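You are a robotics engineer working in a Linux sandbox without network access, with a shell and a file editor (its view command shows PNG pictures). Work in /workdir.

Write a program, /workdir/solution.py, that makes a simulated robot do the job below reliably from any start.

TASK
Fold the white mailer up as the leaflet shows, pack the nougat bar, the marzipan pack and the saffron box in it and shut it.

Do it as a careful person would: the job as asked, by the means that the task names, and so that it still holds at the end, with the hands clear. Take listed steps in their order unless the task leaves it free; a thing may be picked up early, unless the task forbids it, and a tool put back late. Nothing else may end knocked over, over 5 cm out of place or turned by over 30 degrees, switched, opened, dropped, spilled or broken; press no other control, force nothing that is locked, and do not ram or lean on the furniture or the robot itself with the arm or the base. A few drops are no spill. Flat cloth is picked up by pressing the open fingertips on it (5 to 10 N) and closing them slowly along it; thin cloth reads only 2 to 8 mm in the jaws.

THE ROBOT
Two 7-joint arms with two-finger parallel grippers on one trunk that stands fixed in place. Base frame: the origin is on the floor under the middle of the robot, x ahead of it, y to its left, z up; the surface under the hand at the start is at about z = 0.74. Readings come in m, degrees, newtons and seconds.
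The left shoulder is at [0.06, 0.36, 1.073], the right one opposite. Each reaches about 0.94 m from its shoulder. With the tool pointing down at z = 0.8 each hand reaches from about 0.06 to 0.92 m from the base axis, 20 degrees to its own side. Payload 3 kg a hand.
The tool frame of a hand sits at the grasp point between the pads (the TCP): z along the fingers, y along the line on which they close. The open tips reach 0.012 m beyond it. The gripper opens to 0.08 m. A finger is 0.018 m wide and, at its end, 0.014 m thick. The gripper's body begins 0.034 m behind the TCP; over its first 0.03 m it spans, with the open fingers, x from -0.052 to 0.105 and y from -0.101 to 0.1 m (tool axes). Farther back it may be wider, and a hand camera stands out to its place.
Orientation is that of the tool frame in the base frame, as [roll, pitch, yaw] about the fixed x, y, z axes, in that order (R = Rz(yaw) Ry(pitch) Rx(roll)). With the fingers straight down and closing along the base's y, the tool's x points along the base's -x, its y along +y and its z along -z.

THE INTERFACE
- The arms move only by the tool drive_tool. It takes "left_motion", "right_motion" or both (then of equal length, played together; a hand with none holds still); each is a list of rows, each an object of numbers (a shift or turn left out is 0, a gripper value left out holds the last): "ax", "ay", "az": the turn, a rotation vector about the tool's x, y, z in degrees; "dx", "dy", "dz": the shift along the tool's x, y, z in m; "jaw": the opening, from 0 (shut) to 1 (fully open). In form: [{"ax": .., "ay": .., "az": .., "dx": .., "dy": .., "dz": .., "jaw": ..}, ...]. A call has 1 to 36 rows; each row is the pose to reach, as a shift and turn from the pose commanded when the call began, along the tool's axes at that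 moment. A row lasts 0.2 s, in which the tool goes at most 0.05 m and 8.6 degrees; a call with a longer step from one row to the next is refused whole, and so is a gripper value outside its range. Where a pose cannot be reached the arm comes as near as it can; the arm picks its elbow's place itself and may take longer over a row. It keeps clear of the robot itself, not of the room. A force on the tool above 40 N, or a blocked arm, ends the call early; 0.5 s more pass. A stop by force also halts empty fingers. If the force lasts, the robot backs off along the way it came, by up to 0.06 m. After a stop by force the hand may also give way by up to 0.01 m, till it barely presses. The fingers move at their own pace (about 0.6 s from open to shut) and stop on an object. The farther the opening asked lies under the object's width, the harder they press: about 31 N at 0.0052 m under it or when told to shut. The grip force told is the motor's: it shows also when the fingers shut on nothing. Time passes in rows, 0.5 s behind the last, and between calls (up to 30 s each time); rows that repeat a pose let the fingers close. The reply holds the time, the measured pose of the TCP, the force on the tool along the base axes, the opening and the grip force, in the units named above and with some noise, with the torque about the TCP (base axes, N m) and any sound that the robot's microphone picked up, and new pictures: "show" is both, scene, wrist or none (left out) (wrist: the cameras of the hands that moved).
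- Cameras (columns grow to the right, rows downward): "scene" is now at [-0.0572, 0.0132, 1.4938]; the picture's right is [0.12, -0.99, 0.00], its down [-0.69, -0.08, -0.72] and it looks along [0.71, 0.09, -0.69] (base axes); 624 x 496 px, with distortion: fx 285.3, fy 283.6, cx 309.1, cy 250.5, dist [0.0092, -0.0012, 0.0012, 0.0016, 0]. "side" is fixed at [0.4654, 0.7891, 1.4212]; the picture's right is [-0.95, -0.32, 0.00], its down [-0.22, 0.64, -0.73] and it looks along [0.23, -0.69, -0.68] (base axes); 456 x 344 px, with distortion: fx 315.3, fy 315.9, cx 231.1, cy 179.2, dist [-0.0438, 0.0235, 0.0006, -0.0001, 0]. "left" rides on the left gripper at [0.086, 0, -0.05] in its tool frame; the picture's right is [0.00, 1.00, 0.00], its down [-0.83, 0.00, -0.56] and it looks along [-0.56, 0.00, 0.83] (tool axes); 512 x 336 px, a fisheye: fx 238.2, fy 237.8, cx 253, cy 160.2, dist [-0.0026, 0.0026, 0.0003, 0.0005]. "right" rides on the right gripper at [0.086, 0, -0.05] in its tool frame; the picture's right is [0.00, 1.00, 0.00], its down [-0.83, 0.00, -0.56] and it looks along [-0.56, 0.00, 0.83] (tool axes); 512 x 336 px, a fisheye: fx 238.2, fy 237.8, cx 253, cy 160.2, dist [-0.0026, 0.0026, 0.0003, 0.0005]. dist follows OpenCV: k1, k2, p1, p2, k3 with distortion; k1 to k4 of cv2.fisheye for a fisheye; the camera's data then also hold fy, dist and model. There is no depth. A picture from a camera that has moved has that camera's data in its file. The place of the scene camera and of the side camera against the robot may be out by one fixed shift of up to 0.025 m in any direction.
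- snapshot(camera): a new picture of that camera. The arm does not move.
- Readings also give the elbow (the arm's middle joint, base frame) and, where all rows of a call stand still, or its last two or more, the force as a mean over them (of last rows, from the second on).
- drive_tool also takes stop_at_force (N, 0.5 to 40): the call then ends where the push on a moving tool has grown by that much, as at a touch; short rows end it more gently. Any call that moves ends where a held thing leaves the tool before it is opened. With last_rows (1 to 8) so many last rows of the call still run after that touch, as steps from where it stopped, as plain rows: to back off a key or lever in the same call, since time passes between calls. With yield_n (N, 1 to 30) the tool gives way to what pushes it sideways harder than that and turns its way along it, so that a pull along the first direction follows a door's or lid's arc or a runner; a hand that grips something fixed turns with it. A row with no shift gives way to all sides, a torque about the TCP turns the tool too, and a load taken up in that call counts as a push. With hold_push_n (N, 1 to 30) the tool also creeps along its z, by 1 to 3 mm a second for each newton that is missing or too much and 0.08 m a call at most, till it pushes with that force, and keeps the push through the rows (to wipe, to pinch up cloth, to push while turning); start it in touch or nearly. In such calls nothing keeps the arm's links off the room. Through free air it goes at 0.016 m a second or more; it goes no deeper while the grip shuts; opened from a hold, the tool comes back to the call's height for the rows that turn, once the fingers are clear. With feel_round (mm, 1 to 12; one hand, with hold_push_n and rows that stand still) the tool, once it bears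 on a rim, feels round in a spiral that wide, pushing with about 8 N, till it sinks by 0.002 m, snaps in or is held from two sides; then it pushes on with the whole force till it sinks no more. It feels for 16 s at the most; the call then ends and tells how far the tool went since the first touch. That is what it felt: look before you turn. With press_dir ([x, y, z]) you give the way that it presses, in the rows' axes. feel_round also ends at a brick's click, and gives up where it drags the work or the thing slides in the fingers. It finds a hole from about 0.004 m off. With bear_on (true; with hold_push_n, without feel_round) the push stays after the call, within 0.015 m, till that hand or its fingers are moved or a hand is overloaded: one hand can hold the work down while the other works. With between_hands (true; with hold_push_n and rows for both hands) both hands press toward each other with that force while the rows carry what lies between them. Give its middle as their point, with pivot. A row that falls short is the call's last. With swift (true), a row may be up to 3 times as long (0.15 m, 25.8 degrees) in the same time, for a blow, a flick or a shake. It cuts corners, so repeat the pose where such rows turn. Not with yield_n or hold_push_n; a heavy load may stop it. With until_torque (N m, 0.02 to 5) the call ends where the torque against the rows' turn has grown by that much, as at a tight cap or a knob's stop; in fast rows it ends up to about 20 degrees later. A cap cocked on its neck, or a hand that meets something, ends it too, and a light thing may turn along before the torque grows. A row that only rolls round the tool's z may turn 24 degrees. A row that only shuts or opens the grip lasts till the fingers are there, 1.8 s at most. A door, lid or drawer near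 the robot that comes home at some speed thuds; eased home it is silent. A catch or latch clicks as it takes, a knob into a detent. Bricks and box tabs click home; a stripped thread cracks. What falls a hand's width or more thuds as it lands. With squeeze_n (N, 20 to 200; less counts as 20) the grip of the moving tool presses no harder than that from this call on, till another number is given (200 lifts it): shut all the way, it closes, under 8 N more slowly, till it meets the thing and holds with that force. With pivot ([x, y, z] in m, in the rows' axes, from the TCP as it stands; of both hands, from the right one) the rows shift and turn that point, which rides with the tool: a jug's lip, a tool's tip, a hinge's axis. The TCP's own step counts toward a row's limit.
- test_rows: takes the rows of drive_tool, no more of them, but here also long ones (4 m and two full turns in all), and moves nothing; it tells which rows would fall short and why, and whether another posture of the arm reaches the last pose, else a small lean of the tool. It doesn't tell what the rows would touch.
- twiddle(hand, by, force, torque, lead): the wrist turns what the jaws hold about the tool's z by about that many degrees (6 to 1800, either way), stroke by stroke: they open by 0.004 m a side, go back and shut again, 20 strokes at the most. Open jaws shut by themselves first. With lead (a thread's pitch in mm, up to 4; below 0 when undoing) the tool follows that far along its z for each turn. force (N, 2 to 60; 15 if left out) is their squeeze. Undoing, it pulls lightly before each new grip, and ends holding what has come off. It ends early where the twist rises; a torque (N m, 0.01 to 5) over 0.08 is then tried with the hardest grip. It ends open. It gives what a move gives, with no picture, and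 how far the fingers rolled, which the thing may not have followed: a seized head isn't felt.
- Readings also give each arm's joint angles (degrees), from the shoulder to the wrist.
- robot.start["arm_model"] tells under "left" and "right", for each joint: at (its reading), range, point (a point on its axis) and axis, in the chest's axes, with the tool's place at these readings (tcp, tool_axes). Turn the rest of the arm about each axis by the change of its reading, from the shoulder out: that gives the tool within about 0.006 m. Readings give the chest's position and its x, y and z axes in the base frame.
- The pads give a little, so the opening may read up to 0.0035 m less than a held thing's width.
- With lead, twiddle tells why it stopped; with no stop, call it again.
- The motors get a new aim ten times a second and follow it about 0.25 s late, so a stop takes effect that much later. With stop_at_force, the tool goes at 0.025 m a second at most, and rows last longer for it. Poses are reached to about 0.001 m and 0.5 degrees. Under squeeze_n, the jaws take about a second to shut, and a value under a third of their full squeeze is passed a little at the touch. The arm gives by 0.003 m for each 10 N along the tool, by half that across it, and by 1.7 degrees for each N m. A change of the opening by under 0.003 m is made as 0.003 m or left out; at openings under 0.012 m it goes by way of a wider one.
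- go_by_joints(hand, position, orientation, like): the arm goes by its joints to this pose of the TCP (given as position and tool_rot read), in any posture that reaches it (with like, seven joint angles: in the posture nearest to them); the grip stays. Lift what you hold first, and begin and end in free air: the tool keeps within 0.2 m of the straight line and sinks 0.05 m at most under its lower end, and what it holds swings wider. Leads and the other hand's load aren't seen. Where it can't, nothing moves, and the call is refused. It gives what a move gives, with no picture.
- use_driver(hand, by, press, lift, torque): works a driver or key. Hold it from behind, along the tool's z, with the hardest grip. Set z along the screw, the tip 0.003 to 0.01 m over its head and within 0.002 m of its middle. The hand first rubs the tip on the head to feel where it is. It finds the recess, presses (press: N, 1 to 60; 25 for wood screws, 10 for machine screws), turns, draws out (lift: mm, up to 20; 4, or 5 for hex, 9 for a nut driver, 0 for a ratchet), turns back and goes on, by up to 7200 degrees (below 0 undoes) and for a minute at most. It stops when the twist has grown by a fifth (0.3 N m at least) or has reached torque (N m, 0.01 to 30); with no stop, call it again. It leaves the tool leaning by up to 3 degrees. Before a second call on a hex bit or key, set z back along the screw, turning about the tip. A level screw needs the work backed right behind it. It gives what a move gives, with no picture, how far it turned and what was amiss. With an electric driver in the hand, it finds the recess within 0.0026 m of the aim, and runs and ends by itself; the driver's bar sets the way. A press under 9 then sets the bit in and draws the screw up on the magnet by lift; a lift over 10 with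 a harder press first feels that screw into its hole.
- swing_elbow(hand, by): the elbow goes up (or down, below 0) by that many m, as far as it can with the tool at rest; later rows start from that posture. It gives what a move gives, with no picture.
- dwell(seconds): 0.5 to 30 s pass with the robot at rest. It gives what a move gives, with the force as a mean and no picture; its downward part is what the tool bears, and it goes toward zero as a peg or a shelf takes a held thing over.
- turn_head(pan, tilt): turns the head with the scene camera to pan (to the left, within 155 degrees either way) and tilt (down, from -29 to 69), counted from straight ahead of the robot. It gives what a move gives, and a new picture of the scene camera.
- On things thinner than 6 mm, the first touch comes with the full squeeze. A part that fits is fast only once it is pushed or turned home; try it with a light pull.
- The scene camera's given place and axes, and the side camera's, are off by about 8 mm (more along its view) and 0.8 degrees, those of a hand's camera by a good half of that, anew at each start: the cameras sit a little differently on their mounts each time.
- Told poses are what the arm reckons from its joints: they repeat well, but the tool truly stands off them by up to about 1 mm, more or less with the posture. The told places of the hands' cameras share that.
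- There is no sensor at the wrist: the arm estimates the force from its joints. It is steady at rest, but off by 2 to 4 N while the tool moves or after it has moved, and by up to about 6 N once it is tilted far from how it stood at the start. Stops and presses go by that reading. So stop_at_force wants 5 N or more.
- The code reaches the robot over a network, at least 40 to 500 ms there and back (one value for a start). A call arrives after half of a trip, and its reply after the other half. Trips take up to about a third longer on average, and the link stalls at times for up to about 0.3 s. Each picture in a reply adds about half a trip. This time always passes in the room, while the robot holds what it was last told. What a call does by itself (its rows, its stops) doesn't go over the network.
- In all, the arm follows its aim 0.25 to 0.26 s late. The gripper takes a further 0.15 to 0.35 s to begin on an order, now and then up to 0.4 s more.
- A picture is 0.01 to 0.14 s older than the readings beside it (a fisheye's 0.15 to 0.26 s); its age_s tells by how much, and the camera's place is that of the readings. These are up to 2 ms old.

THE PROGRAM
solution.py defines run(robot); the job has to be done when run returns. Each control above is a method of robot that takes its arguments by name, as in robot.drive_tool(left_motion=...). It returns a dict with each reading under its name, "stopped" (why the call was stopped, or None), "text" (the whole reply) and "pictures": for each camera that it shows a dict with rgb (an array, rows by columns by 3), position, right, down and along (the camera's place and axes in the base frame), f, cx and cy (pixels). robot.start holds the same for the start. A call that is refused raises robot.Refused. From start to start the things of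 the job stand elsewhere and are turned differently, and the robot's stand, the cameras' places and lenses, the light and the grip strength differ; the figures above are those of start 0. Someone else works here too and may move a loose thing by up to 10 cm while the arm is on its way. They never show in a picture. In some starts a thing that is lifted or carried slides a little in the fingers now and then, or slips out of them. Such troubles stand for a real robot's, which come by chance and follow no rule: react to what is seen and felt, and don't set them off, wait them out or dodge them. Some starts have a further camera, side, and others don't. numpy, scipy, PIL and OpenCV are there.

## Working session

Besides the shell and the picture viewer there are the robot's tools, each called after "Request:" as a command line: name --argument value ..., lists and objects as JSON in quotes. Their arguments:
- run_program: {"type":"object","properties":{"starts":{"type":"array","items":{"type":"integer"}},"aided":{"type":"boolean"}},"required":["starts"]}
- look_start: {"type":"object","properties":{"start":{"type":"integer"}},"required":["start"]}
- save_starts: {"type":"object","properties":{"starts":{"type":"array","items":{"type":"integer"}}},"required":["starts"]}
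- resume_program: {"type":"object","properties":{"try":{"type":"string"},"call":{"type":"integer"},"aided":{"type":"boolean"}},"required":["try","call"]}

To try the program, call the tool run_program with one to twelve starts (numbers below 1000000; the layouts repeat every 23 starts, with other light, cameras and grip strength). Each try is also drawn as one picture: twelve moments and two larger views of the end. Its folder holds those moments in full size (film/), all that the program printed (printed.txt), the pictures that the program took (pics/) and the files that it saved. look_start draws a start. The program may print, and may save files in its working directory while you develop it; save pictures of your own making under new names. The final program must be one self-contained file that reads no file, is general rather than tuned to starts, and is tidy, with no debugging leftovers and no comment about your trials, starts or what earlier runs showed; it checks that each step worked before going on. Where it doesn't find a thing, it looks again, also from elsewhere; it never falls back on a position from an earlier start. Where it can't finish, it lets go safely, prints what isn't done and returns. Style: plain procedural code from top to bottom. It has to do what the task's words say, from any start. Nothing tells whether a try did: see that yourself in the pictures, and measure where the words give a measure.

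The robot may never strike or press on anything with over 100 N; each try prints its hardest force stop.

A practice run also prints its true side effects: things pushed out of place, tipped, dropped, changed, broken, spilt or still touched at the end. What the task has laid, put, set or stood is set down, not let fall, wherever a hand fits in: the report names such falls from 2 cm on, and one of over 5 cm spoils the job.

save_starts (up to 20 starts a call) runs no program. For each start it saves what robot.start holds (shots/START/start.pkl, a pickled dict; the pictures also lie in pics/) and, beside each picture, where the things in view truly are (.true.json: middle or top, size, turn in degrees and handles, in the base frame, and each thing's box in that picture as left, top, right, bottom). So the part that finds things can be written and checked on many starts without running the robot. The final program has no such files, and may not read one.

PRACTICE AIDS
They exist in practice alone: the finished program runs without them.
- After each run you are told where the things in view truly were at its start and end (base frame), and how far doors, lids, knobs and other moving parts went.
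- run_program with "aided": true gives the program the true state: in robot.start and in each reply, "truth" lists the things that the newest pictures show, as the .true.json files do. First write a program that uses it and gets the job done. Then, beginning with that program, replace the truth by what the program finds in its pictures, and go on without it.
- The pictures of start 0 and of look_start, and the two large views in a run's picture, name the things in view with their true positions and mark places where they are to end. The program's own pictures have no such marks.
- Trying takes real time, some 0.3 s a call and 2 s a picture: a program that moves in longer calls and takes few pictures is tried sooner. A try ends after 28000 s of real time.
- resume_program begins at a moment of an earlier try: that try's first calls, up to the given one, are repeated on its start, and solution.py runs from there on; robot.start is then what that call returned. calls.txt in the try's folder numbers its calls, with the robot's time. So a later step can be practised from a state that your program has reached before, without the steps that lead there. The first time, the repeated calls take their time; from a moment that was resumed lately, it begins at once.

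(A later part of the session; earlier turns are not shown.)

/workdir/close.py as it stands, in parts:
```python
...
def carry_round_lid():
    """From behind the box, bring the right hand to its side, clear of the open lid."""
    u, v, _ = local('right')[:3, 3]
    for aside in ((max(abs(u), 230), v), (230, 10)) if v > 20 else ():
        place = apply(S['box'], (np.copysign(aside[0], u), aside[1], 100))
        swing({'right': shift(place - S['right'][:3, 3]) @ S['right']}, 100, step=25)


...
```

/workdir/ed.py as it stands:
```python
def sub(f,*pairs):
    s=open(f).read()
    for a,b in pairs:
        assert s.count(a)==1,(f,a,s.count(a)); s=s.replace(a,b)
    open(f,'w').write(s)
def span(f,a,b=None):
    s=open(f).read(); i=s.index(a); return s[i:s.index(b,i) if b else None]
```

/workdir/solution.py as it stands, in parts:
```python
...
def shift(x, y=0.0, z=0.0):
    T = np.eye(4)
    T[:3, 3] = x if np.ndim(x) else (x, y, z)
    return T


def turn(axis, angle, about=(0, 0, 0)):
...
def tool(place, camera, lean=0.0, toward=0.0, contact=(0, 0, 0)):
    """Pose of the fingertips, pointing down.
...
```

View /workdir/runs/130_start166/film.png

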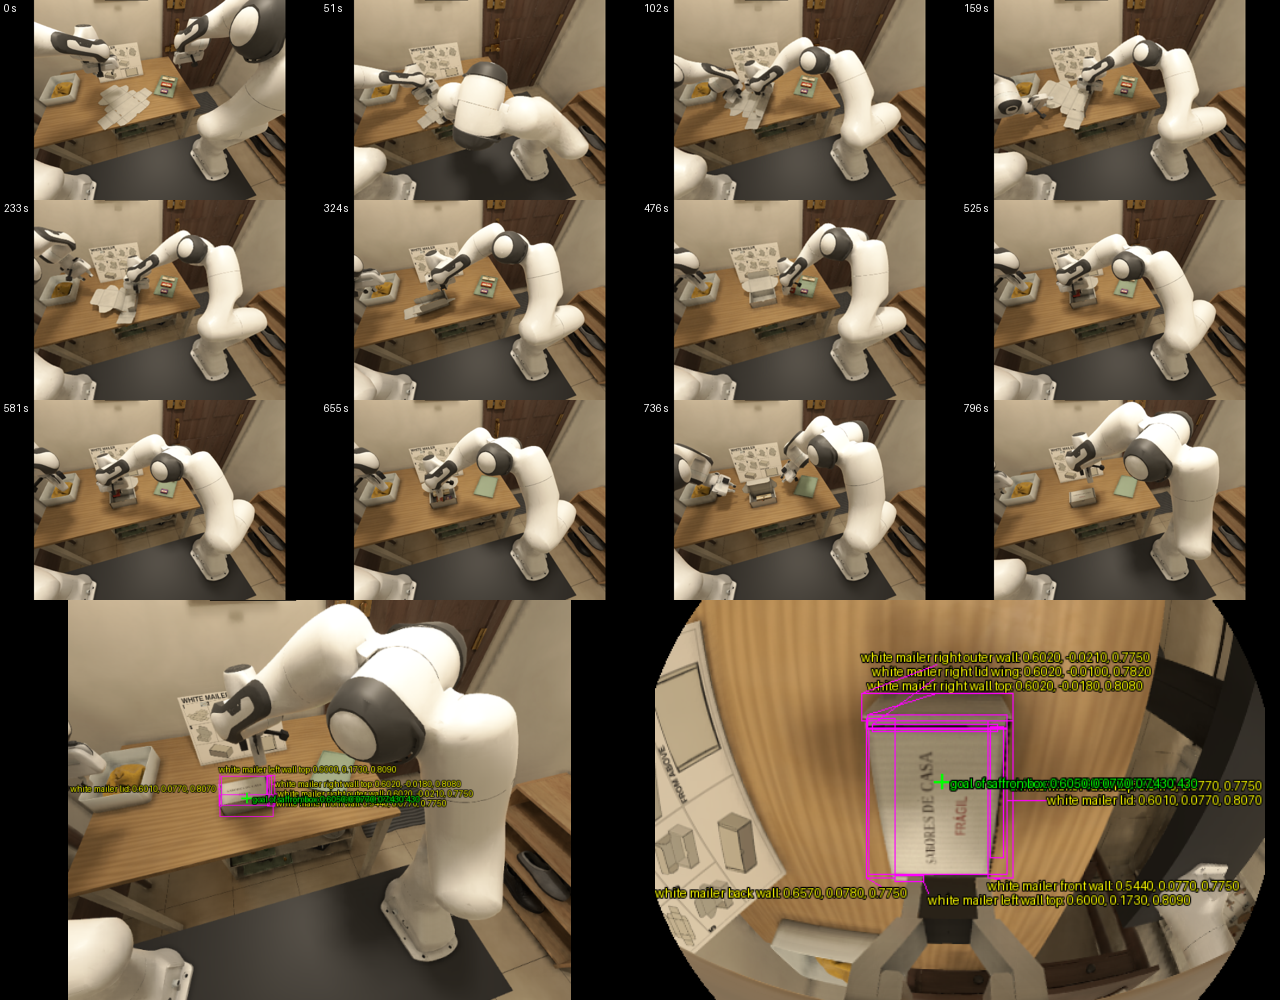

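```bash
cd /workdir && sed -n '181,276p' runs/130_start166/moves.txt | cut -c1-190; grep -n "^def pick" -B2 -A130 close.py | head -190
```

```text
250 lay_in/pack l[-298  -52  270] F[ 0 -3  2] w24 r[-33 -18  58] F[-1  0  0] w49 [ 32 -10 -33 136  -7  53 -47] [23 48 21 89 -6 46 41] stopped in row 2 (right hand): the force on the tool cha
251 lift_off/lay_in l[-298  -52  270] F[ 0 -2  2] w24 r[-33 -18 101] F[1 0 2] w49 [ 32 -10 -33 136  -7  53 -47] [22 44 22 90 -5 50 41] 
252 swing/lay_in l[-298  -52  270] F[ 0 -1  2] w24 r[230  18  48] F[ 0 -1  1] w49 [ 32 -10 -33 136  -7  53 -47] [  3  36  20 112 -24  43 -21] 
253 set_down/lay_in l[-298  -52  270] F[ 0 -1  1] w24 r[230  19   9] F[ 0 -1  2] w49 [ 32 -10 -33 136  -7  53 -47] [  4  41  18 110 -27  39 -20] stopped in row 2 (right hand): the force on t
254 grip/set_down l[-298  -52  270] F[ 0 -1  1] w24 r[229  19   9] F[ 0 -1  3] w59 [ 32 -10 -33 136  -7  53 -47] [  4  41  18 110 -27  39 -20] 
255 lift_off/set_down l[-298  -51  270] F[ 0 -2  1] w24 r[230  19 108] F[-1  0  1] w59 [ 32 -10 -33 136  -7  53 -47] [  1  29  22 112 -21  49 -24] 
256 swing/search_good l[-298  -52  270] F[ 1 -2  2] w24 r[399  29 220] F[ 0 -2  0] w59 [ 32 -10 -33 136  -7  53 -47] [ -9  10  13 122  -3  49   6] 
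258 swing/pick l[-298  -52  270] F[-1 -1  2] w24 r[209  32 104] F[2 0 1] w68 [ 32 -10 -33 136  -7  53 -47] [  1  30  22 114 -17  39 -26] 
260 swing/pick l[-298  -52  270] F[ 1 -3  1] w24 r[229  18  28] F[ 0 -3  0] w68 [ 32 -10 -33 136  -7  53 -47] [  4  38  18 111 -25  41 -21] 
261 pick/pack l[-298  -52  270] F[ 0 -3  2] w24 r[230  18   4] F[0 1 4] w68 [ 32 -10 -33 136  -7  53 -47] [  5  41  16 110 -26  40 -20] 
262 grip/pick l[-298  -52  270] F[ 0 -2  2] w24 r[230  19   5] F[0 0 2] w49 [ 32 -10 -33 136  -7  53 -47] [  5  41  16 110 -26  39 -20] 
263 pick/pack l[-298  -52  270] F[ 0 -2  1] w24 r[229  18  35] F[-1  0 -1] w49 [ 32 -10 -33 136  -7  53 -47] [  4  37  18 111 -25  42 -21] 
264 swing/lay_in l[-298  -52  270] F[ 1 -1  2] w24 r[-33   0 100] F[1 0 0] w49 [ 32 -10 -33 136  -7  53 -47] [29 48 15 79 -7 60 44] 
269 lay_in/pack l[-297  -51  270] F[ 1 -1  0] w24 r[-32 -15  86] F[0 1 1] w49 [ 32 -10 -33 136  -7  53 -47] [24 46 19 89 -3 49 39] 
270 lay_in/pack l[-298  -51  270] F[ 1 -1  0] w24 r[-33 -15  20] F[0 1 2] w49 [ 32 -10 -33 136  -7  53 -47] [26 53 17 87 -4 44 38] 
271 lay_in/pack l[-298  -51  270] F[ 1 -1  0] w24 r[-33 -10  20] F[ 0 -1  2] w49 [ 32 -10 -33 136  -7  53 -47] [26 54 17 85 -4 45 38] 
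272 grip/lay_in l[-298  -51  270] F[ 1 -1  0] w24 r[-33 -10  20] F[ 0 -1  3] w57 [ 32 -10 -33 136  -7  53 -47] [26 54 17 85 -4 45 38] 
273 lay_in/pack l[-298  -51  270] F[1 0 1] w24 r[  0 -44 160] F[ 1  0 -1] w57 [ 32 -10 -33 136  -7  53 -47] [ 28  30  16 102 -10  50  48] 
276 swing/search_good l[-298  -50  270] F[ 0 -3  1] w24 r[398  29 220] F[-1  1  1] w57 [ 32 -10 -33 136  -7  53 -47] [  0  10   4 122  -1  49   5] 
278 swing/pick l[-298  -50  270] F[-1 -2  0] w24 r[354   1 110] F[-1  1  4] w60 [ 32 -10 -33 136  -7  53 -47] [ -3  19  11 129  -7  33 -45] 
280 swing/pick l[-298  -50  270] F[-1 -1  1] w24 r[348   0  34] F[ 1 -2  1] w60 [ 32 -10 -33 136  -7  53 -47] [  4  30   6 123 -17  33 -35] 
281 pick/pack l[-298  -50  270] F[-1  0  1] w24 r[348   0  13] F[ 1 -1  2] w60 [ 32 -10 -33 136  -7  53 -47] [  4  33   6 122 -17  32 -34] stopped in row 1 (right hand): the force on the too
282 lift_off/pick l[-298  -50  270] F[-1  0  1] w24 r[348   0  15] F[ 1 -1  2] w60 [ 32 -10 -33 136  -7  53 -47] [  4  33   6 122 -17  32 -34] 
283 grip/pick l[-298  -50  270] F[-1  0  1] w24 r[348   0  15] F[ 1 -1  2] w40 [ 32 -10 -33 136  -7  53 -47] [  4  33   6 122 -17  32 -34] 
284 pick/pack l[-298  -49  270] F[0 0 2] w24 r[348   0  40] F[1 1 1] w40 [ 32 -10 -33 136  -7  53 -47] [  4  29   6 124 -16  34 -35] 
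285 swing/lay_in l[-298  -50  270] F[ 0 -1  0] w24 r[ 38 -10 100] F[-1 -1  3] w40 [ 32 -10 -33 136  -7  53 -47] [29 38  8 96 -1 52 36] 
289 lay_in/pack l[-298  -49  270] F[ 1 -1  1] w24 r[ 39 -10  85] F[-1  1  3] w40 [ 32 -10 -33 136  -7  53 -47] [34 43  5 89 -6 60 41] 
290 lay_in/pack l[-299  -49  270] F[ 0 -1  1] w24 r[ 38 -10  20] F[0 0 4] w40 [ 32 -10 -33 136  -7  53 -47] [34 49  5 88 -6 55 42] 
291 lay_in/pack l[-299  -49  270] F[ 0 -1  1] w24 r[39 -4 20] F[-1 -2  3] w40 [ 32 -10 -33 136  -7  53 -47] [34 50  4 86 -6 56 41] 
292 grip/lay_in l[-299  -49  270] F[ 0 -1  1] w24 r[39 -4 20] F[-1 -2  3] w49 [ 32 -10 -33 136  -7  53 -47] [34 50  4 86 -6 56 41] 
293 lay_in/pack l[-299  -49  270] F[ 0 -2  1] w24 r[  0 -44 160] F[ 0 -1  1] w49 [ 32 -10 -33 136  -7  53 -47] [ 36  29   7 102  -5  49  45] 
296 swing/search_good l[-299  -50  270] F[ 0 -2  1] w24 r[398  25 221] F[2 1 3] w49 [ 32 -10 -33 136  -7  53 -47] [  9   9  -5 122   1  49   4] 
298 swing/pick l[-299  -50  270] F[ 0 -2  2] w24 r[419 158 110] F[-1  0  1] w63 [ 32 -10 -33 136  -7  53 -47] [ -1  40   3  92  -2  48 -54] 
300 swing/pick l[-299  -50  270] F[-1 -2  2] w24 r[439 142  34] F[ 0 -1  1] w63 [ 32 -10 -33 136  -7  53 -47] [ -3  46   3  95  -3  40 -56] 
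301 pick/pack l[-299  -50  270] F[-1 -2  2] w24 r[438 143  12] F[ 1 -1  4] w63 [ 32 -10 -33 136  -7  53 -47] [ -2  48   3  94  -4  38 -56] stopped in row 1 (right hand): the force on the too
302 lift_off/pick l[-299  -50  270] F[-1 -2  2] w24 r[438 143  13] F[ 2 -1  3] w63 [ 32 -10 -33 136  -7  53 -47] [ -2  48   3  94  -4  38 -56] 
303 grip/pick l[-299  -50  270] F[-1 -2  2] w24 r[438 143  14] F[ 1 -2  4] w41 [ 32 -10 -33 136  -7  53 -47] [ -2  48   3  94  -4  38 -56] 
304 pick/pack l[-299  -50  270] F[-1 -2  2] w24 r[438 143  40] F[-1  1 -1] w41 [ 32 -10 -33 136  -7  53 -47] [ -3  45   3  95  -4  40 -56] 
305 swing/carry_round_lid l[-299  -50  270] F[ 0 -1  1] w24 r[439 142 100] F[ 0  0 -2] w41 [ 32 -10 -33 136  -7  53 -47] [ -3  38   4  97  -3  45 -56] 
306 swing/carry_round_lid l[-299  -50  270] F[-1 -1  0] w24 r[230  10 101] F[0 0 0] w41 [ 32 -10 -33 136  -7  53 -47] [ 13  25   8 120  -6  36 -34] 
307 swing/lay_in l[-299  -50  270] F[ 0 -1  1] w24 r[  0   1 100] F[0 0 0] w41 [ 32 -10 -33 136  -7  53 -47] [ 26  41  16  93 -14  47 -43] 
311 lay_in/pack l[-302  -51  270] F[ 0 -1  1] w24 r[  1   2 102] F[0 2 0] w41 [ 32 -10 -33 136  -7  53 -47] [ 31  37  10 102 -23  34 -34] 
312 lay_in/pack l[-302  -51  270] F[ 0 -1  1] w24 r[-1  1 37] F[2 1 1] w41 [ 32 -10 -33 136  -7  53 -47] [ 33  44   7 100 -26  29 -31] 
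313 lay_in/pack l[-302  -51  270] F[ 0 -1  1] w24 r[ 1  8 37] F[0 0 0] w41 [ 32 -10 -33 136  -7  53 -47] [ 32  45   8  99 -26  29 -32] 
314 grip/lay_in l[-302  -51  270] F[ 0 -1  1] w24 r[ 0  7 37] F[0 0 0] w52 [ 32 -10 -33 136  -7  53 -47] [ 32  45   8  99 -26  29 -32] 
315 lay_in/pack l[-302  -51  270] F[ 0 -3  1] w24 r[  1 -45 161] F[1 3 0] w52 [ 32 -10 -33 136  -7  53 -47] [ 41  28   1 103   0  48  41] 
318 swing/pinch_wings l[-169  132  212] F[ 0 -2  0] w80 r[170 134 213] F[-1  1  4] w80 [  6  50 -18  69  60 103 -91] [ -8  54  26  68  37  82 -74] 
322 pinch_wings/fold_wings l[-114   90  114] F[-1 -2  1] w80 r[113  90 114] F[-2  0  3] w80 [ 13  51 -18  82  64  92 -99] [ -5  56  27  79  39  68 -81] 
323 grip_both/pinch_wings l[-114   90  116] F[-1 -4  4] w3 r[113  90 115] F[-2 -1  5] w3 [ 13  51 -18  82  64  93 -99] [ -5  56  27  78  39  69 -81] 
324 fold_wings/play l[-114   83  122] F[-1 -1  7] w3 r[114  77 123] F[-1  1  6] w3 [  20   46  -25   91   69   88 -109] [ 33  41 -19  97  77  64 -95] 
325 fold_wings/play l[-114   79  124] F[ 0 -1  6] w3 r[110  70 128] F[-1  0  5] w3 [  24   41  -26   99   71   79 -106] [ 40  34 -18 107  80  41 -83] 
326 fold_wings/play l[-105   47  131] F[ 1 -3 11] w3 r[106  46 129] F[2 2 7] w3 [  39   23  -23  126  110   29 -120] [  46   30  -15  112  117   17 -115] 
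327 grip_both/let_go_both l[-105   46  131] F[ 1 -3  2] w40 r[106  46 129] F[2 2 0] w40 [  39   23  -23  126  110   29 -121] [  46   30  -15  112  117   17 -114] 
328 let_go_both/fold_wings l[-142   13  176] F[-1 -2  1] w40 r[141  14 176] F[ 4  1 -1] w40 [  38   11  -25  135  102   27 -117] [  46   19  -15  123  112   16 -112] 
332 crush_flap/play l[-164   -7  207] F[-1 -1  0] w40 r[143  12 236] F[ 1  3 -3] w64 [  37    2  -26  140   94   25 -112] [ 46  11 -14 126  95  13 -96] 
333 crush_flap/play l[-164   -7  207] F[ 0 -2  1] w40 r[ -1  78 240] F[ 1 -1  1] w64 [  37    2  -26  140   94   25 -112] [ 49  45 -22  65  16  72 -62] 
334 crush_flap/play l[-164   -7  208] F[ 0 -1  1] w40 r[ -1  70 161] F[1 0 9] w64 [  37    2  -26  140   94   25 -112] [ 51  48 -22  72  18  64 -64] 
335 crush_flap/play l[-164   -8  208] F[ 0 -2  1] w40 r[ -1  48 146] F[-1 -1  3] w44 [  37    2  -26  140   94   25 -112] [ 53  46 -22  79  18  59 -63] 
336 crush_flap/play l[-164   -7  208] F[ 0 -2  1] w40 r[ -1  54 145] F[-1 -2  4] w35 [  37    2  -26  140   94   25 -112] [ 52  47 -22  78  18  59 -64] 
337 crush_flap/play l[-164   -7  208] F[ 0 -2  1] w40 r[  0  60 145] F[ 1 -1  2] w25 [  37    2  -26  140   94   25 -112] [ 52  47 -22  76  18  59 -64] 
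338 crush_flap/play l[-164   -7  207] F[ 0 -1  1] w40 r[  0  43 145] F[ 0 -2  2] w56 [  37    2  -26  140   94   25 -112] [ 53  44 -22  81  18  57 -63] 
339 crush_flap/play l[-164   -7  208] F[ 0 -2  0] w40 r[  0  43 225] F[ 1  0 -1] w56 [  37    2  -26  140   94   25 -112] [ 55  39 -24  78  16  66 -62] 
340 crush_flap/play l[-164   -7  208] F[ 0 -1  0] w40 r[143  12 177] F[ 2  3 -2] w56 [  37    2  -26  140   94   25 -112] [  43   18  -12  123  112   16 -113] 
341 swing/tuck_wings l[-174   53  140] F[-1 -2  0] w46 r[174  53 139] F[-2  0  0] w46 [  22   33  -28  109   68   76 -130] [  25   34  -14  106   71   64 -121] 
345 tuck_wings/tuck_wings l[-139   53  139] F[-1 -2  1] w46 r[138  52 140] F[1 1 2] w46 [  23   33  -26  108   69   74 -128] [  27   34  -13  104   72   61 -118] 
346 tuck_wings/tuck_wings l[-94  53 139] F[-2 -2  0] w46 r[ 93  53 140] F[ 2  1 -2] w46 [  26   33  -23  108   71   70 -125] [  30   36  -12  101   74   59 -116] 
347 tuck_wings/tuck_wings l[-88  54 139] F[-1 -2  0] w46 r[ 88  53 141] F[1 2 0] w46 [  24   38  -24   99   65   81 -129] [  28   41  -11   93   67   69 -119] 
348 tuck_wings/tuck_wings l[-85  54 140] F[-3 -2  0] w40 r[ 85  53 141] F[ 1 -2  2] w40 [  21   44  -22   89   59   91 -133] [  25   47  -10   82   60   81 -122] 
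349 tuck_wings/tuck_wings l[-84   7  95] F[-3 -1  1] w40 r[85  7 96] F[ 1 -1  4] w40 [  29   30  -21  118   72   58 -167] [  33   34   -8  110   75   47 -157] 
350 tuck_wings/tuck_wings l[-90   7  95] F[ 0 -1  0] w40 r[89  6 96] F[-1 -2  2] w40 [  29   30  -21  118   72   59 -167] [  32   34   -8  110   74   48 -157] 
351 leave_wing/shut_lid l[-89   7  95] F[-1 -2  0] w40 r[155   7 141] F[-1  0  0] w40 [  29   30  -21  118   72   59 -167] [  30   26  -13  116   70   53 -157] 
352 swing/tuck_flap l[-90   7  95] F[ 1 -1  2] w40 r[ 12 -32 216] F[ 1 -1  0] w43 [  29   30  -21  118   72   59 -167] [ 67  26 -29 103  12  50 -56] 
353 tuck_flap/tuck_flap l[-89   7  95] F[ 0 -1  1] w40 r[ 12 -32 169] F[ 2 -1  2] w43 [  29   30  -21  118   72   59 -167] [ 65  30 -26 104  14  45 -58] 
356 tuck_flap/tuck_flap l[-89   8  95] F[-2 -1  0] w40 r[ 12 -25 120] F[1 0 0] w42 [  29   30  -21  118   72   59 -167] [ 63  36 -25 103  17  41 -61] 
357 leave_wing/tuck_flap l[-155    9  140] F[ 0 -2  0] w40 r[ 12 -25 120] F[1 0 1] w42 [  25   24  -25  120   64   64 -166] [ 63  36 -25 103  17  41 -61] 
358 tuck_flap/tuck_flap l[-154    9  140] F[ 1 -2 -1] w40 r[ 12 -24  86] F[1 2 0] w43 [  25   24  -25  120   64   64 -166] [ 77  41 -35 115  10  13 -48] 
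359 tuck_flap/tuck_flap l[-154    9  140] F[ 0 -2  0] w40 r[ 12 -38  95] F[-1  1  4] w60 [  25   24  -25  120   64   64 -166] [ 60  38 -21 102  19  44 -62] 
360 tuck_flap/tuck_flap l[-154    9  140] F[ 0 -2  0] w40 r[ 12 -42  78] F[2 3 5] w60 [  25   24  -25  120   64   64 -166] [ 60  39 -20 103  19  42 -62] 
361 lift_off/shut_lid l[-155    9  139] F[ 1 -2  0] w40 r[ 12 -42 115] F[0 0 0] w60 [  25   24  -25  120   64   64 -166] [ 60  35 -21 103  17  46 -61] 
362 swing/press_lid l[-154    9  140] F[ 0 -1  1] w40 r[  0 -34 121] F[1 1 1] w0 [  25   24  -25  120   64   64 -166] [ 61  37 -23  99  18  48 -61] 
363 press_lid/shut_lid l[-155    9  140] F[ 0 -1  0] w40 r[  0 -36  67] F[ 0 -1  6] w0 [  25   24  -25  120   64   64 -166] [ 59  42 -20  99  20  42 -62] 
364 swing/shut_lid l[-154    9  140] F[ 0 -2  0] w40 r[ 90 -11 215] F[ 1 -2  0] w0 [  25   24  -25  120   64   64 -166] [ 57  23 -26 106  12  54 -65] 
365 swing/park l[-401  -73  280] F[1 0 2] w40 r[ 90 -11 215] F[1 0 0] w0 [  2 -10 -16 136  -3  54 -12] [ 57  23 -26 106  12  54 -65] 
96-
97-
98:def pick(name, top):
99-    """Grasp a good and lift it a little; False if it is not in the hand then."""
100-    (length, width, height), (*_, pitch) = GOODS[name]
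101-    middle = astride_good(top)
102-    for _ in range(4):
103-        swing({'right': middle @ shift(35 - length / 2, 0, -100)}, 100, jaw={'right': width + 18})
104-        view = picture('right')
105-        top = find_good(view, name, middle[:3, 3] + (height - 4) * Z, 60)
106-        if top is None:
107-            return False
108-        before, middle = middle, astride_good(top)
109-        if np.linalg.norm((middle - before) @ (50, 0, 0, 1)) < 15:
110-            break
111-    taken = crowding(view, top, name)
112-    if max(taken) > 0.4:
113-        draw_aside(top, np.sign(taken[0] - taken[1]))
114-        return False
115-    grasp = middle @ shift(OFF_CENTRE.get(name, 0)) @ turn(Y, pitch)
116-    swing({'right': above(grasp, 24)})
117-    if move({'right': grasp}, stop_at_force=7):
118-        lift_off('right', 1.5)
119-    if S['right'][2, 3] < grasp[2, 3] + 8:
120-        grip('right', 0, squeeze_n=20)
121-        if abs(opening('right') - width) < 5:
122-            move({'right': above(grasp, 30)}, step=20)
123-            return abs(opening('right') - width) < 5
124-        grip('right', width + 18)
125-    lift_off('right', 100)
126-    return False
127-
128-
129-def marzipan_offset(pitch):
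130-    """Where the middle of the held marzipan pack is, from the fingers toward the hand's camera."""
131-    ends = np.arange(22, 80, 0.5)
132-    underside = [[(x, y, 4) for x in ends] for y in range(-15, 16, 5)]
133-    red = sample(picture('right'), 'tint', apply(S['right'] @ turn(Y, -pitch), underside))[..., 0] > 0.1
134-    return ends[red.mean(0) > 0.5].max(initial=22) - 50
135-
136-
137-def carry_round_lid():
138-    """From behind the box, bring the right hand to its side, clear of the open lid."""
139-    u, v, _ = local('right')[:3, 3]
140-    for aside in ((max(abs(u), 230), v), (230, 10)) if v > 20 else ():
141-        place = apply(S['box'], (np.copysign(aside[0], u), aside[1], 100))
142-        swing({'right': shift(place - S['right'][:3, 3]) @ S['right']}, 100, step=25)
143-
144-
145-def lay_in(name):
146-    """Bring the held good into the box and let it go there; False if it is not in then."""
147-    (_, width, _), (place, camera, roll, pitch) = GOODS[name]
148-    taken = S['right']
149-    hover = tool((*place[:2], 100), camera) @ turn(Y, pitch)
150-    carry_round_lid()
151-    for _ in range(3):
152-        expected = S['box']
153-        swing({'right': expected @ hover}, 100, step=25, twist=6)
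154-        if abs(opening('right') - width) > 5:
155-            return False
156-        locate('right', 'left')
157-        if apart(S['box'], expected) > 20:
158-            continue
159-        offset = marzipan_offset(pitch) if name == 'marzipan pack' else 0
160-        if not -23 < offset < 1:
161-            break
162-        goal = tool(place, camera) @ turn(X, roll) @ shift(-offset) @ turn(Y, pitch)
163-        work({'right': above(goal, 65)})
164-        work({'right': goal}, stop_at_force=7)
165-        if local('right')[2, 3] < place[2] + 12:
166-            work({'right': shift(0, 6) @ local('right')}, step=2)  # out of the way of the tuck flap
167-            grip('right', width + 7)
168-            work({'right': [above(goal, 70), OVER_BOX]})
169-            locate('right')
170-            return True
171-        lift_off('right', 100 - local('right')[2, 3])
172-    swing({'right': above(taken, 15)}, 215, step=25, twist=6)
173-    set_down('right')
174-    return False
175-
176-
177-def set_down(hand):
178-    move({hand: above(S[hand], TABLE + 4 - S[hand][2, 3])}, stop_at_force=7)
179-    grip(hand, opening(hand) + 10)
180-    lift_off(hand, 100)
181-
182-
183-def shown_in_box(hand, *names):
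184-    """How much of the box's floor has the colours of these goods, as the hand's camera sees it."""
185-    grid, _, colours = good_colours(picture(hand), apply(S['box'], (0, 0, 21)), 100, 2.5, hidden=False)
186-    u, v, _ = np.moveaxis(apply(inv(S['box']), grid), -1, 0)
187-    return sum(colours[name][(np.abs(u) < 85) & (np.abs(v) < 50)].mean() for name in names)
188-
189-
190-def pack(name):
191-    for _ in range(8):
192-        top = search_good(name)
193-        if top is None:
194-            swing({'right': S['box'] @ tool((0, 50, 170), 270)}, 170)
195-            if shown_in_box('right', name) > 0.12:
196-                return
197-        elif pick(name, top) and lay_in(name):
198-            return
199-    raise Trouble('the %s could not be packed' % name)
200-
201-
202-def pack_goods():
203-    slide('left', last_place())
204-    leave_side('left')
205-    locate('left')
206-    move({'left': shift(0, 80, 40) @ S['left']})
207-    travel('left', tool((540, S['box'][1, 3] + 300, TABLE + 270), 130))
208-    for name in GOODS:
209-        pack(name)
210-
211-
212-# ---------------------------------------------------------------- shutting
213-
214-def wing_hold(side, lid, wing, under=0):
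215-    return (crease('back', 89) @ crease('lid', lid) @ crease(('wing', side), wing)
216-            @ shift(114 * side, 180, 1.5 - under) @ tool((0, 0, 0), 38 * side - 90, 90, 90 - 52 * side))
217-
218-
219-def astride_wing(side, lid, out, behind=0, skew=25, up=77):
220-    """One finger lies behind the lid, the other holds the wing square to it."""
221-    T = turn(X, -0.45 * (lid + 10)) @ turn(Y, side * skew) @ tool((0, 0, 0), side * 40 - 90, 90, 90 - side * 50)
222-    ahead = np.sign(T[2, 1])
223-    front, rear = [apply(T, [(x, ahead * k * (20 + y), -z) for x in (-9, 9) for y in (0, 14) for z in (0, 18)])
224-                   for k in (1, -1)]
225-    place = (side * (88.5 + out - (side * front[:, 0]).min()), 123.5 + up - front[:, 1].mean(), -behind - rear[:, 2].max())
226-    return crease('back', 89) @ crease('lid', lid) @ shift(np.array(place)) @ T
227-
228-
```

```bash
cd /workdir && awk '$1>=181 && $1<=320' runs/130_start166/log.txt | cut -c1-260
```

```text
184 good marzipan pack 0.54 [ 666 -316  755] (array([-2.3, -2. ]), -1)
186 good marzipan pack 0.75 [ 666 -316  755] (array([-2.4, -0.9]), -1)
196 good marzipan pack 0.70 [ 616 -143  756] (array([-0.1,  1.1]), -2)
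198 good marzipan pack 0.67 [ 616 -143  756] (array([-1.7, -1. ]), 1)
206 lay_in ok 65/70 was [0 0] 0 err [-2.2 -0.6] -0.0   FW=89 L=-56 
214 lay_in ok 64/69 was [-2  0] -0 err [-2.4 -0.9] -0.1   FW=89 L=-56 
221 good marzipan pack 0.73 [ 616 -144  756] (array([0.4, 0.2]), 0)
223 good marzipan pack 0.65 [ 616 -144  756] (array([-1.7, -1. ]), 0)
231 lay_in ok 61/66 was [-2 -1] -0 err [-2.3 -0.7] -0.0   FW=89 L=-56 
239 lay_in ok 63/68 was [-2 -1] -0 err [-2.3 -0.5] -0.0   FW=90 L=-56 
247 lay_in ok 63/67 was [-2  0] -0 err [-2.3 -0.5] -0.1   FW=90 L=-56 
257 good marzipan pack 0.73 [ 616 -144  756] (array([-0.2,  0.4]), 0)
259 good marzipan pack 0.67 [ 616 -144  756] (array([-2.4, -0.8]), 0)
267 lay_in ok 71/74 was [-2  0] -0 err [-2.7  0.9] 0.3   FW=90 L=-56 
275 lay_in ok 93/93 was [-3  2] 0 err [-2.4 -0. ] 0.1   FW=90 L=-56 
277 good saffron box 0.76 [ 594 -271  754] (array([-2.1,  3.4]), 0)
279 good saffron box 0.81 [ 594 -271  754] (array([-0.8, -0.5]), 0)
288 lay_in ok 103/111 was [-2  0] -0 err [-2.3 -0.2] 0.1   FW=90 L=-56 
295 lay_in ok 92/92 was [-2 -1] 0 err [-2.2  0. ] 0.1   FW=90 L=-56 
297 good nougat bar 0.71 [ 739 -361  754] (array([-1.2,  1. ]), -1)
299 good nougat bar 0.76 [ 739 -361  754] (array([-1.3, -0.8]), 0)
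310 lay_in ok 49/51 was [-2  0] 0 err [1.6 0.4] -0.0   FW=90 L=-56 
317 lay_in ok 91/92 was [1 0] -0 err [-1.9 -0.2] 0.2   FW=90 L=-56 
```

```bash
cd /workdir && awk '$1>=185 && $1<=272' runs/130_start166/moves.txt | sed -E 's/l\[[^]]*\] F\[[^]]*\] w[0-9]+ //; s/\[ *32 -10[^]]*\] //' | cut -c1-330 | grep -E "lay_in|pick"; sed -n 1,40p close.py
```

```text
185 swing/pick r[376  80 110] F[0 0 2] w68 [-26  33  33 112 -26  43 -35] 
187 swing/pick r[399  67  34] F[-1  0  4] w68 [-21  41  26 109 -35  44 -28] 
188 pick/pack r[398  67  11] F[ 1 -1  3] w68 [-20  44  25 108 -36  42 -28] 
189 grip/pick r[398  67  11] F[ 0 -1  3] w49 [-19  44  25 108 -36  42 -28] 
190 pick/pack r[398  67  40] F[-2  1 -1] w49 [-20  40  26 109 -34  44 -29] 
194 swing/lay_in r[-33   1 100] F[-1  0  1] w0 [ 21  51  26  78 -16  62  48] 
197 swing/pick r[206  32 104] F[0 0 1] w68 [ -6  32  30 113 -23  41 -20] 
199 swing/pick r[226  17  28] F[1 1 3] w68 [ -1  40  23 111 -30  43 -18] 
200 pick/pack r[226  17   4] F[0 1 2] w68 [  0  42  22 110 -32  41 -17] 
201 grip/pick r[226  17   4] F[0 1 1] w49 [  0  42  22 110 -32  41 -17] 
202 pick/pack r[226  17  35] F[-1  2 -3] w49 [ -1  39  23 111 -30  43 -18] 
203 swing/lay_in r[-33   0 100] F[ 1 -2  1] w49 [ 24  49  21  79 -12  60  46] 
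208 lay_in/pack r[-33 -16  85] F[0 0 0] w49 [ 19  47  26  89 -10  49  44] 
209 lay_in/pack r[-33 -16  51] F[-1 -1 -1] w49 [ 20  51  25  88 -11  46  44] stopped in row 2 (right hand): the force on the tool changed by as much as was asked; the commanded pose now lies on the row's line, as far along as the tool got
210 lift_off/lay_in r[-33 -17 100] F[-1  0 -1] w49 [19 46 26 90 -9 50 44] 
211 swing/lay_in r[-33   1 100] F[ 1 -1 -1] w49 [ 24  50  22  78 -13  61  47] 
216 swing/lay_in r[228  19  48] F[ 0 -2 -1] w49 [  0  37  22 111 -27  44 -20] 
217 set_down/lay_in r[228  19  16] F[0 0 1] w49 [  2  40  20 110 -28  40 -19] stopped in row 2 (right hand): the force on the tool changed by as much as was asked; the commanded pose now lies on the row's line, as far along as the tool got
222 swing/pick r[209  31 104] F[2 0 1] w68 [ -3  30  26 114 -20  40 -24] 
224 swing/pick r[230  18  28] F[-1  1  2] w68 [  2  38  20 111 -27  41 -20] 
225 pick/pack r[229  18   4] F[0 1 2] w68 [  3  42  18 110 -28  40 -19] 
226 grip/pick r[230  18   4] F[-1  0  1] w49 [  3  42  18 110 -28  40 -19] 
227 pick/pack r[230  17  33] F[0 2 0] w49 [  2  38  20 111 -26  42 -20] 
228 swing/lay_in r[-33   0  99] F[-1  0  1] w49 [ 27  49  19  79 -10  60  45] 
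233 lay_in/pack r[-33 -15  86] F[ 0 -1  0] w49 [22 46 22 89 -6 49 42] 
234 lay_in/pack r[-33 -16  60] F[-1  0  1] w49 [23 49 21 88 -7 47 42] stopped in row 2 (right hand): the force on the tool changed by as much as was asked; the commanded pose now lies on the row's line, as far along as the tool got
235 lift_off/lay_in r[-33 -16 101] F[ 0  0 -1] w49 [22 45 22 89 -6 50 42] 
236 swing/lay_in r[-33   1 100] F[-1 -2  1] w49 [ 27  49  18  79 -10  60  45] 
241 lay_in/pack r[-33 -17  86] F[-2  1  0] w49 [22 46 22 90 -6 48 41] 
242 lay_in/pack r[-33 -17  59] F[1 0 1] w49 [23 49 21 89 -6 46 40] stopped in row 1 (right hand): the force on the tool changed by as much as was asked; the commanded pose now lies on the row's line, as far along as the tool got
243 lift_off/lay_in r[-33 -17 101] F[ 1 -1 -1] w49 [22 44 22 90 -5 50 40] 
244 swing/lay_in r[-33   0  99] F[ 0 -1  0] w49 [ 27  49  18  79 -10  60  45] 
249 lay_in/pack r[-33 -18  86] F[ 1  1 -1] w49 [22 46 22 90 -5 48 41] 
250 lay_in/pack r[-33 -18  58] F[-1  0  0] w49 [23 48 21 89 -6 46 41] stopped in row 2 (right hand): the force on the tool changed by as much as was asked; the commanded pose now lies on the row's line, as far along as the tool got
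251 lift_off/lay_in r[-33 -18 101] F[1 0 2] w49 [22 44 22 90 -5 50 41] 
252 swing/lay_in r[230  18  48] F[ 0 -1  1] w49 [  3  36  20 112 -24  43 -21] 
253 set_down/lay_in r[230  19   9] F[ 0 -1  2] w49 [  4  41  18 110 -27  39 -20] stopped in row 2 (right hand): the force on the tool changed by as much as was asked; the commanded pose now lies on the row's line, as far along as the tool got
258 swing/pick r[209  32 104] F[2 0 1] w68 [  1  30  22 114 -17  39 -26] 
260 swing/pick r[229  18  28] F[ 0 -3  0] w68 [  4  38  18 111 -25  41 -21] 
261 pick/pack r[230  18   4] F[0 1 4] w68 [  5  41  16 110 -26  40 -20] 
262 grip/pick r[230  19   5] F[0 0 2] w49 [  5  41  16 110 -26  39 -20] 
263 pick/pack r[229  18  35] F[-1  0 -1] w49 [  4  37  18 111 -25  42 -21] 
264 swing/lay_in r[-33   0 100] F[1 0 0] w49 [29 48 15 79 -7 60 44] 
269 lay_in/pack r[-32 -15  86] F[0 1 1] w49 [24 46 19 89 -3 49 39] 
270 lay_in/pack r[-33 -15  20] F[0 1 2] w49 [26 53 17 87 -4 44 38] 
271 lay_in/pack r[-33 -10  20] F[ 0 -1  2] w49 [26 54 17 85 -4 45 38] 
272 grip/lay_in r[-33 -10  20] F[ 0 -1  3] w57 [26 54 17 85 -4 45 38] 


# ---------------------------------------------------------------- packing

# name: length, width, height; then how it is lowered in: its place, the camera's side, the hand's roll and pitch
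GOODS = {'marzipan pack': ((100, 50, 18), ((-33, 1, 20), 270, -8, 8)),
         'saffron box': ((60, 42, 17), ((38, -10, 20), 270, 8, 8)),
         'nougat bar': ((120, 45, 17), ((0, 1, 36), 0, 12, 0))}
OFF_CENTRE = {'marzipan pack': 11}  # it has to reach the back wall before the hand does
OVER_BOX = tool((0, -45, 160), 270)


def good_colours(view, near, reach, cell, broad=True, hidden=True):
    """A level grid through near, how clearly each cell shows neither tray nor wood, and which good its colours suggest."""
    def gap(colour):
        warm, yellow = np.moveaxis(tint - colour, -1, 0)
        return np.hypot(warm - 0.35 * yellow, 0.4 * yellow)

    def around(mask):
        return ndimage.maximum_filter(ndimage.uniform_filter(mask * 1.0, int(12 / cell)) > 0.6, int(44 / cell))

    grid = near + np.stack(np.broadcast_arrays(*np.mgrid[-reach:reach:cell, -reach:reach:cell], 0), -1)
    eye, tint = lens_pose(view)[:3, 3], np.nan_to_num(sample(view, 'tint', grid))
    mailer = meets_card(stacked_frames(S['box'], S['angles']), eye, grid.reshape(-1, 3), np.inf).reshape(grid.shape[:2])
    tint[ndimage.maximum_filter(mailer & hidden, int(16 / cell)) | ~(on_table('to_edge', eye, grid) > 0)] = 0
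    green = np.median(np.vstack([tint[gap(TRAY) < 0.045], TRAY]), axis=0)
    red, purple, cream = (tint[..., 0] > 0.15) & (tint[..., 1] > -0.35), tint[..., 1] < -0.42, True
    if broad:
        red, purple = around(red), around(purple)
        cream = (gap((-0.15, -0.19)) < 0.09) & ~red & ~purple & (on_table('to_tall', eye, grid) > 0)
    return (grid, np.clip(np.minimum(gap(green), gap((0, 0))) / 0.03 - 1, 0, 1),
            {'marzipan pack': red, 'saffron box': purple, 'nougat bar': cream})


def find_good(view, name, near, reach):
    """The frame on top of a good, searched for in the level plane through near; None if it is not there."""
    length, width, height = GOODS[name][0]
    corners = np.array([(-1, -1, 0), (1, -1, 0), (1, 1, 0), (-1, 1, 0)]) * (length / 2, width / 2, 0)
    grid, foreign, colours = good_colours(view, near, reach + 80, 2.5)
    score, index, rough = best_match(foreign * colours[name], [corners[:, :2]], range(0, 180, 6), 2.5, 8)
```

```bash
cd /workdir && for f in runs/1[123]*/moves.txt; do a=$(grep -E "lay_in/pack" $f | grep -E "w(4[7-9]|5[01]) " | grep -oE "r\[ *-3[0-9] +-?[0-9]+ +[0-9]+\]" | tr -d 'r' | tr -s ' ' | tr '\n' ' '); [ -n "$a" ] && echo $(echo $f | cut -d/ -f2) $(grep "good marzipan" $(dirname $f)/log.txt | tail -1 | grep -oE "array\(.*") $a | cut -c1-170; done | tail -70
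```

```text
110_start64 array([-0.5, -0.9]), -2) [-34 -10 86] [-34 -10 20] [-33 -5 20]
111_start48 array([-0. , -0.4]), 0) [-33 -10 85] [-33 -10 20] [-33 -4 19]
112_start51 array([-1.1, -0.1]), -1) [-33 -11 86] [-33 -11 21] [-33 -6 20]
112_start53 array([-1.2, -0.5]), -2) [-33 -10 86] [-33 -10 21] [-33 -4 20]
115_start49 array([1., 1.]), 0) [-33 -10 85] [-33 -10 20] [-33 -4 20]
115_start54 array([ 0.5, -0.5]), 0) [-33 -11 86] [-33 -10 20] [-33 -4 20]
115_start55 array([-1.3, -0. ]), 0) [-33 -9 85] [-34 -10 20] [-33 -4 20]
115_start57 array([-0.1, 0.2]), -2) [-34 -9 85] [-33 -10 20] [-33 -4 20]
117_start70 array([-0.7, 0.4]), 0) [-33 -9 85] [-33 -10 20] [-34 -4 21]
117_start72 array([1.1, 1.3]), 0) [-33 -9 86] [-34 -9 21] [-34 -2 20]
117_start74 array([-1.1, 0.5]), 2) [-33 -10 86] [-33 -10 20] [-33 -4 20]
117_start75 array([-0.8, -0.6]), 0) [-33 -9 85] [-33 -9 21] [-33 -3 20]
117_start79 array([0.4, 1. ]), 1) [-32 -12 85] [-33 -12 20] [-33 -5 20]
117_start80 array([-1.7, -0.4]), -2) [-34 -9 86] [-34 -9 20] [-34 -2 20]
117_start85 array([0.5, 0.1]), 1) [-34 -10 85] [-33 -10 20] [-32 -4 19]
117_start86 array([ 0.4, -1.2]), 0) [-34 -11 86] [-33 -11 20] [-33 -5 20]
124_start111 array([-0.3, 2.7]), 2) [-33 -9 86] [-33 -9 20] [-33 -4 20]
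125_start101 array([-0.3, -0.1]), 0) [-34 -10 86] [-34 -11 20] [-33 -5 20]
125_start103 array([-1.7, 0.4]), 0) [-33 -9 86] [-34 -10 19] [-34 -4 19]
125_start106 array([-0.2, 0.7]), 0) [-33 -11 85] [-32 -11 19] [-32 -5 19]
125_start108 array([-0.2, -1. ]), 1) [-34 -10 85] [-32 -10 20] [-32 -4 20]
125_start109 array([-0.9, -0.7]), 0) [-34 -12 84] [-34 -11 20] [-34 -5 20]
125_start98 array([-1.8, 0.1]), 0) [-34 -11 85] [-33 -11 19] [-34 -5 19]
130_start122 array([-0.8, -1.6]), -1) [-33 -10 85] [-33 -11 20] [-33 -4 20]
130_start150 array([1.3, 0.3]), 0) [-32 -11 85] [-33 -11 20] [-32 -5 20]
130_start157 array([1.1, 0.8]), 0) [-33 -11 85] [-32 -11 20] [-33 -5 20]
130_start163 array([-0.5, 0.1]), 0) [-33 -11 85] [-32 -11 20] [-33 -5 20]
130_start164 array([0.2, 0.9]), 0) [-33 -11 86] [-33 -11 21] [-34 -5 20]
130_start165 array([-1.2, -1. ]), -2) [-33 -11 86] [-33 -10 20] [-32 -4 20]
130_start166 array([-2.4, -0.8]), 0) [-33 -16 85] [-33 -16 51] [-33 -15 86] [-33 -16 60] [-33 -17 86] [-33 -17 59] [-33 -18 86] [-33 -18 58] [-32 -15 86] [-33 -15 20] [-3
130_start167 array([-0.8, -0.6]), 0) [-33 -9 85] [-33 -10 20] [-33 -3 20]
```

```bash
cd /workdir && ls runs/130_start166/pics | grep png | tr '\n' ' ' | tail -c 1100; python3 - <<'E'
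import glob,re
from PIL import Image
fs=sorted(glob.glob('/workdir/runs/130_start166/pics/*_right.png'))
fs=[f for f in fs if 200<int(f.split('/')[-1][:3])<312]
print([f.split('/')[-1][:3] for f in fs])
E
```

```text
_right.png 125_scene.png 150_right.png 151_left.png 152_scene.png 157_left.png 158_scene.png 166_right.png 167_scene.png 173_left.png 174_scene.png 181_left.png 182_scene.png 211_left.png 212_scene.png 216_right.png 218_right.png 229_right.png 231_right.png 238_right.png 239_left.png 240_scene.png 241_right.png 246_right.png 247_left.png 248_scene.png 249_right.png 255_right.png 257_right.png 264_right.png 265_left.png 266_scene.png 267_right.png 272_right.png 273_left.png 274_scene.png 275_right.png 280_right.png 281_left.png 282_scene.png 283_right.png 292_right.png 294_right.png 301_right.png 302_left.png 303_scene.png 304_right.png 310_right.png 311_scene.png 313_right.png 315_right.png 322_right.png 323_left.png 324_scene.png 330_right.png 331_scene.png 333_right.png 335_right.png 344_right.png 345_left.png 346_scene.png 352_right.png 353_scene.png 355_right.png 356_left.png 357_scene.png 365_right.png 366_left.png 367_scene.png 378_right.png 379_left.png 380_scene.png 390_right.png 391_scene.png 402_right.png 403_right.png 404_scene.png 405_scene.png 406_left.png 407_right.png ['216', '218', '229', '231', '238', '241', '246', '249', '255', '257', '264', '267', '272', '275', '280', '283', '292', '294', '301', '304', '310']
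```

```bash
cd /workdir && python3 - <<'E'
from PIL import Image
import glob
d='/workdir/runs/130_start166/pics/'
im=Image.new('RGB',(1536,672))
for i,n in enumerate(['218','231','241','267','283','304']):
    im.paste(Image.open(d+n+'_right.png'),(i%3*512,i//3*336))
im.save('/tmp/a.png')
E
```

```text
(no output)
```

View /tmp/a.png

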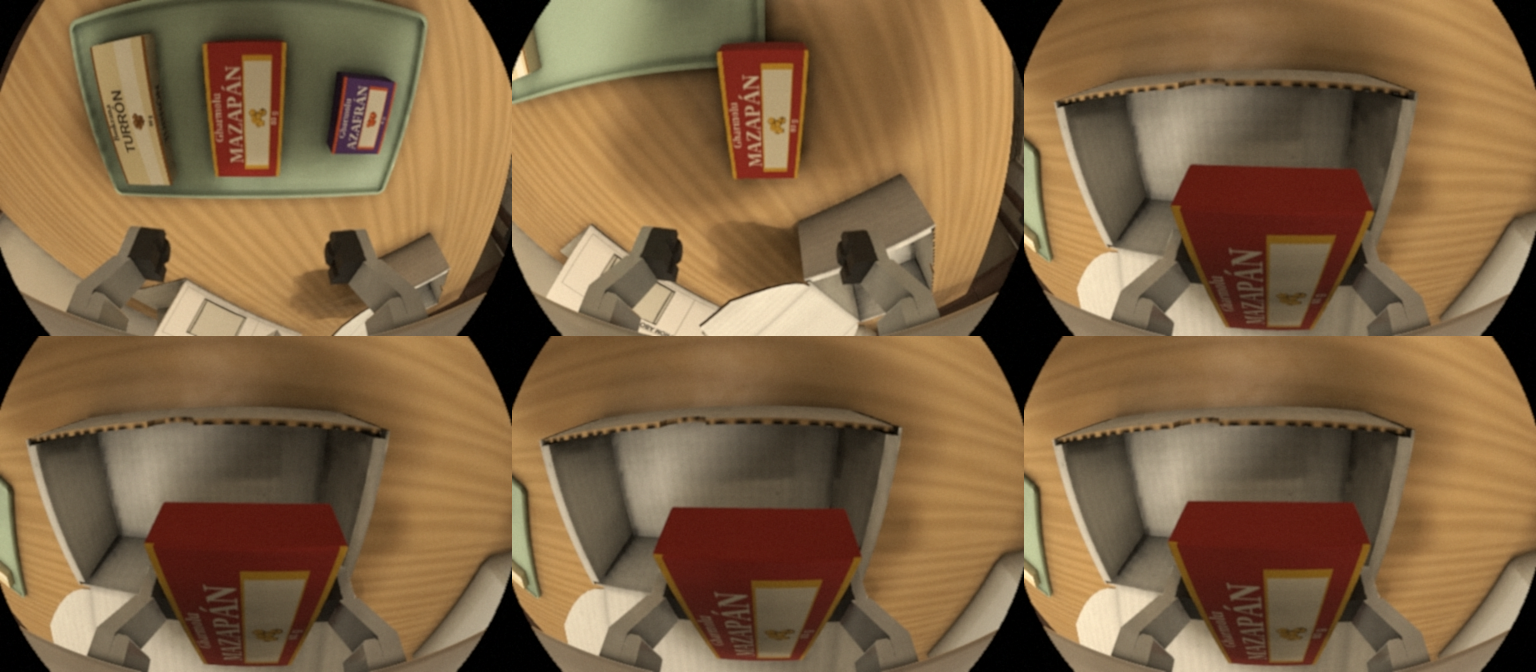

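```bash
cd /workdir && python3 - <<'E'
from ed import sub
sub('close.py',("""    carry_round_lid()
    for _ in range(3):
""","""    carry_round_lid()
    for nudge in (0, 4, -4):
"""),("goal = tool(place, camera) @ turn(X, roll)","goal = shift(0, nudge) @ tool(place, camera) @ turn(X, roll)"))
E
./fin && cp solution.py final_131.py && diff final_127.py solution.py
```

```text
unused top []
1739 lines, longest 139
1178c1178
<     for width, depth in ((10.5, 14), (10.5, 10), (8.5, 8), (10.5, 5), (8.5, 5), (9.5, 5), (8.5, 5)):
---
>     for width, depth in ((6, 15), (6, 12), (4, 10), (8, 5), (2, 5), (10.5, 5), (6, 5)):
1453c1453
<     for _ in range(3):
---
>     for nudge in (0, 4, -4):
1464c1464
<         goal = tool(place, camera) @ turn(X, roll) @ shift(-offset) @ turn(Y, pitch)
---
>         goal = shift(0, nudge) @ tool(place, camera) @ turn(X, roll) @ shift(-offset) @ turn(Y, pitch)
```

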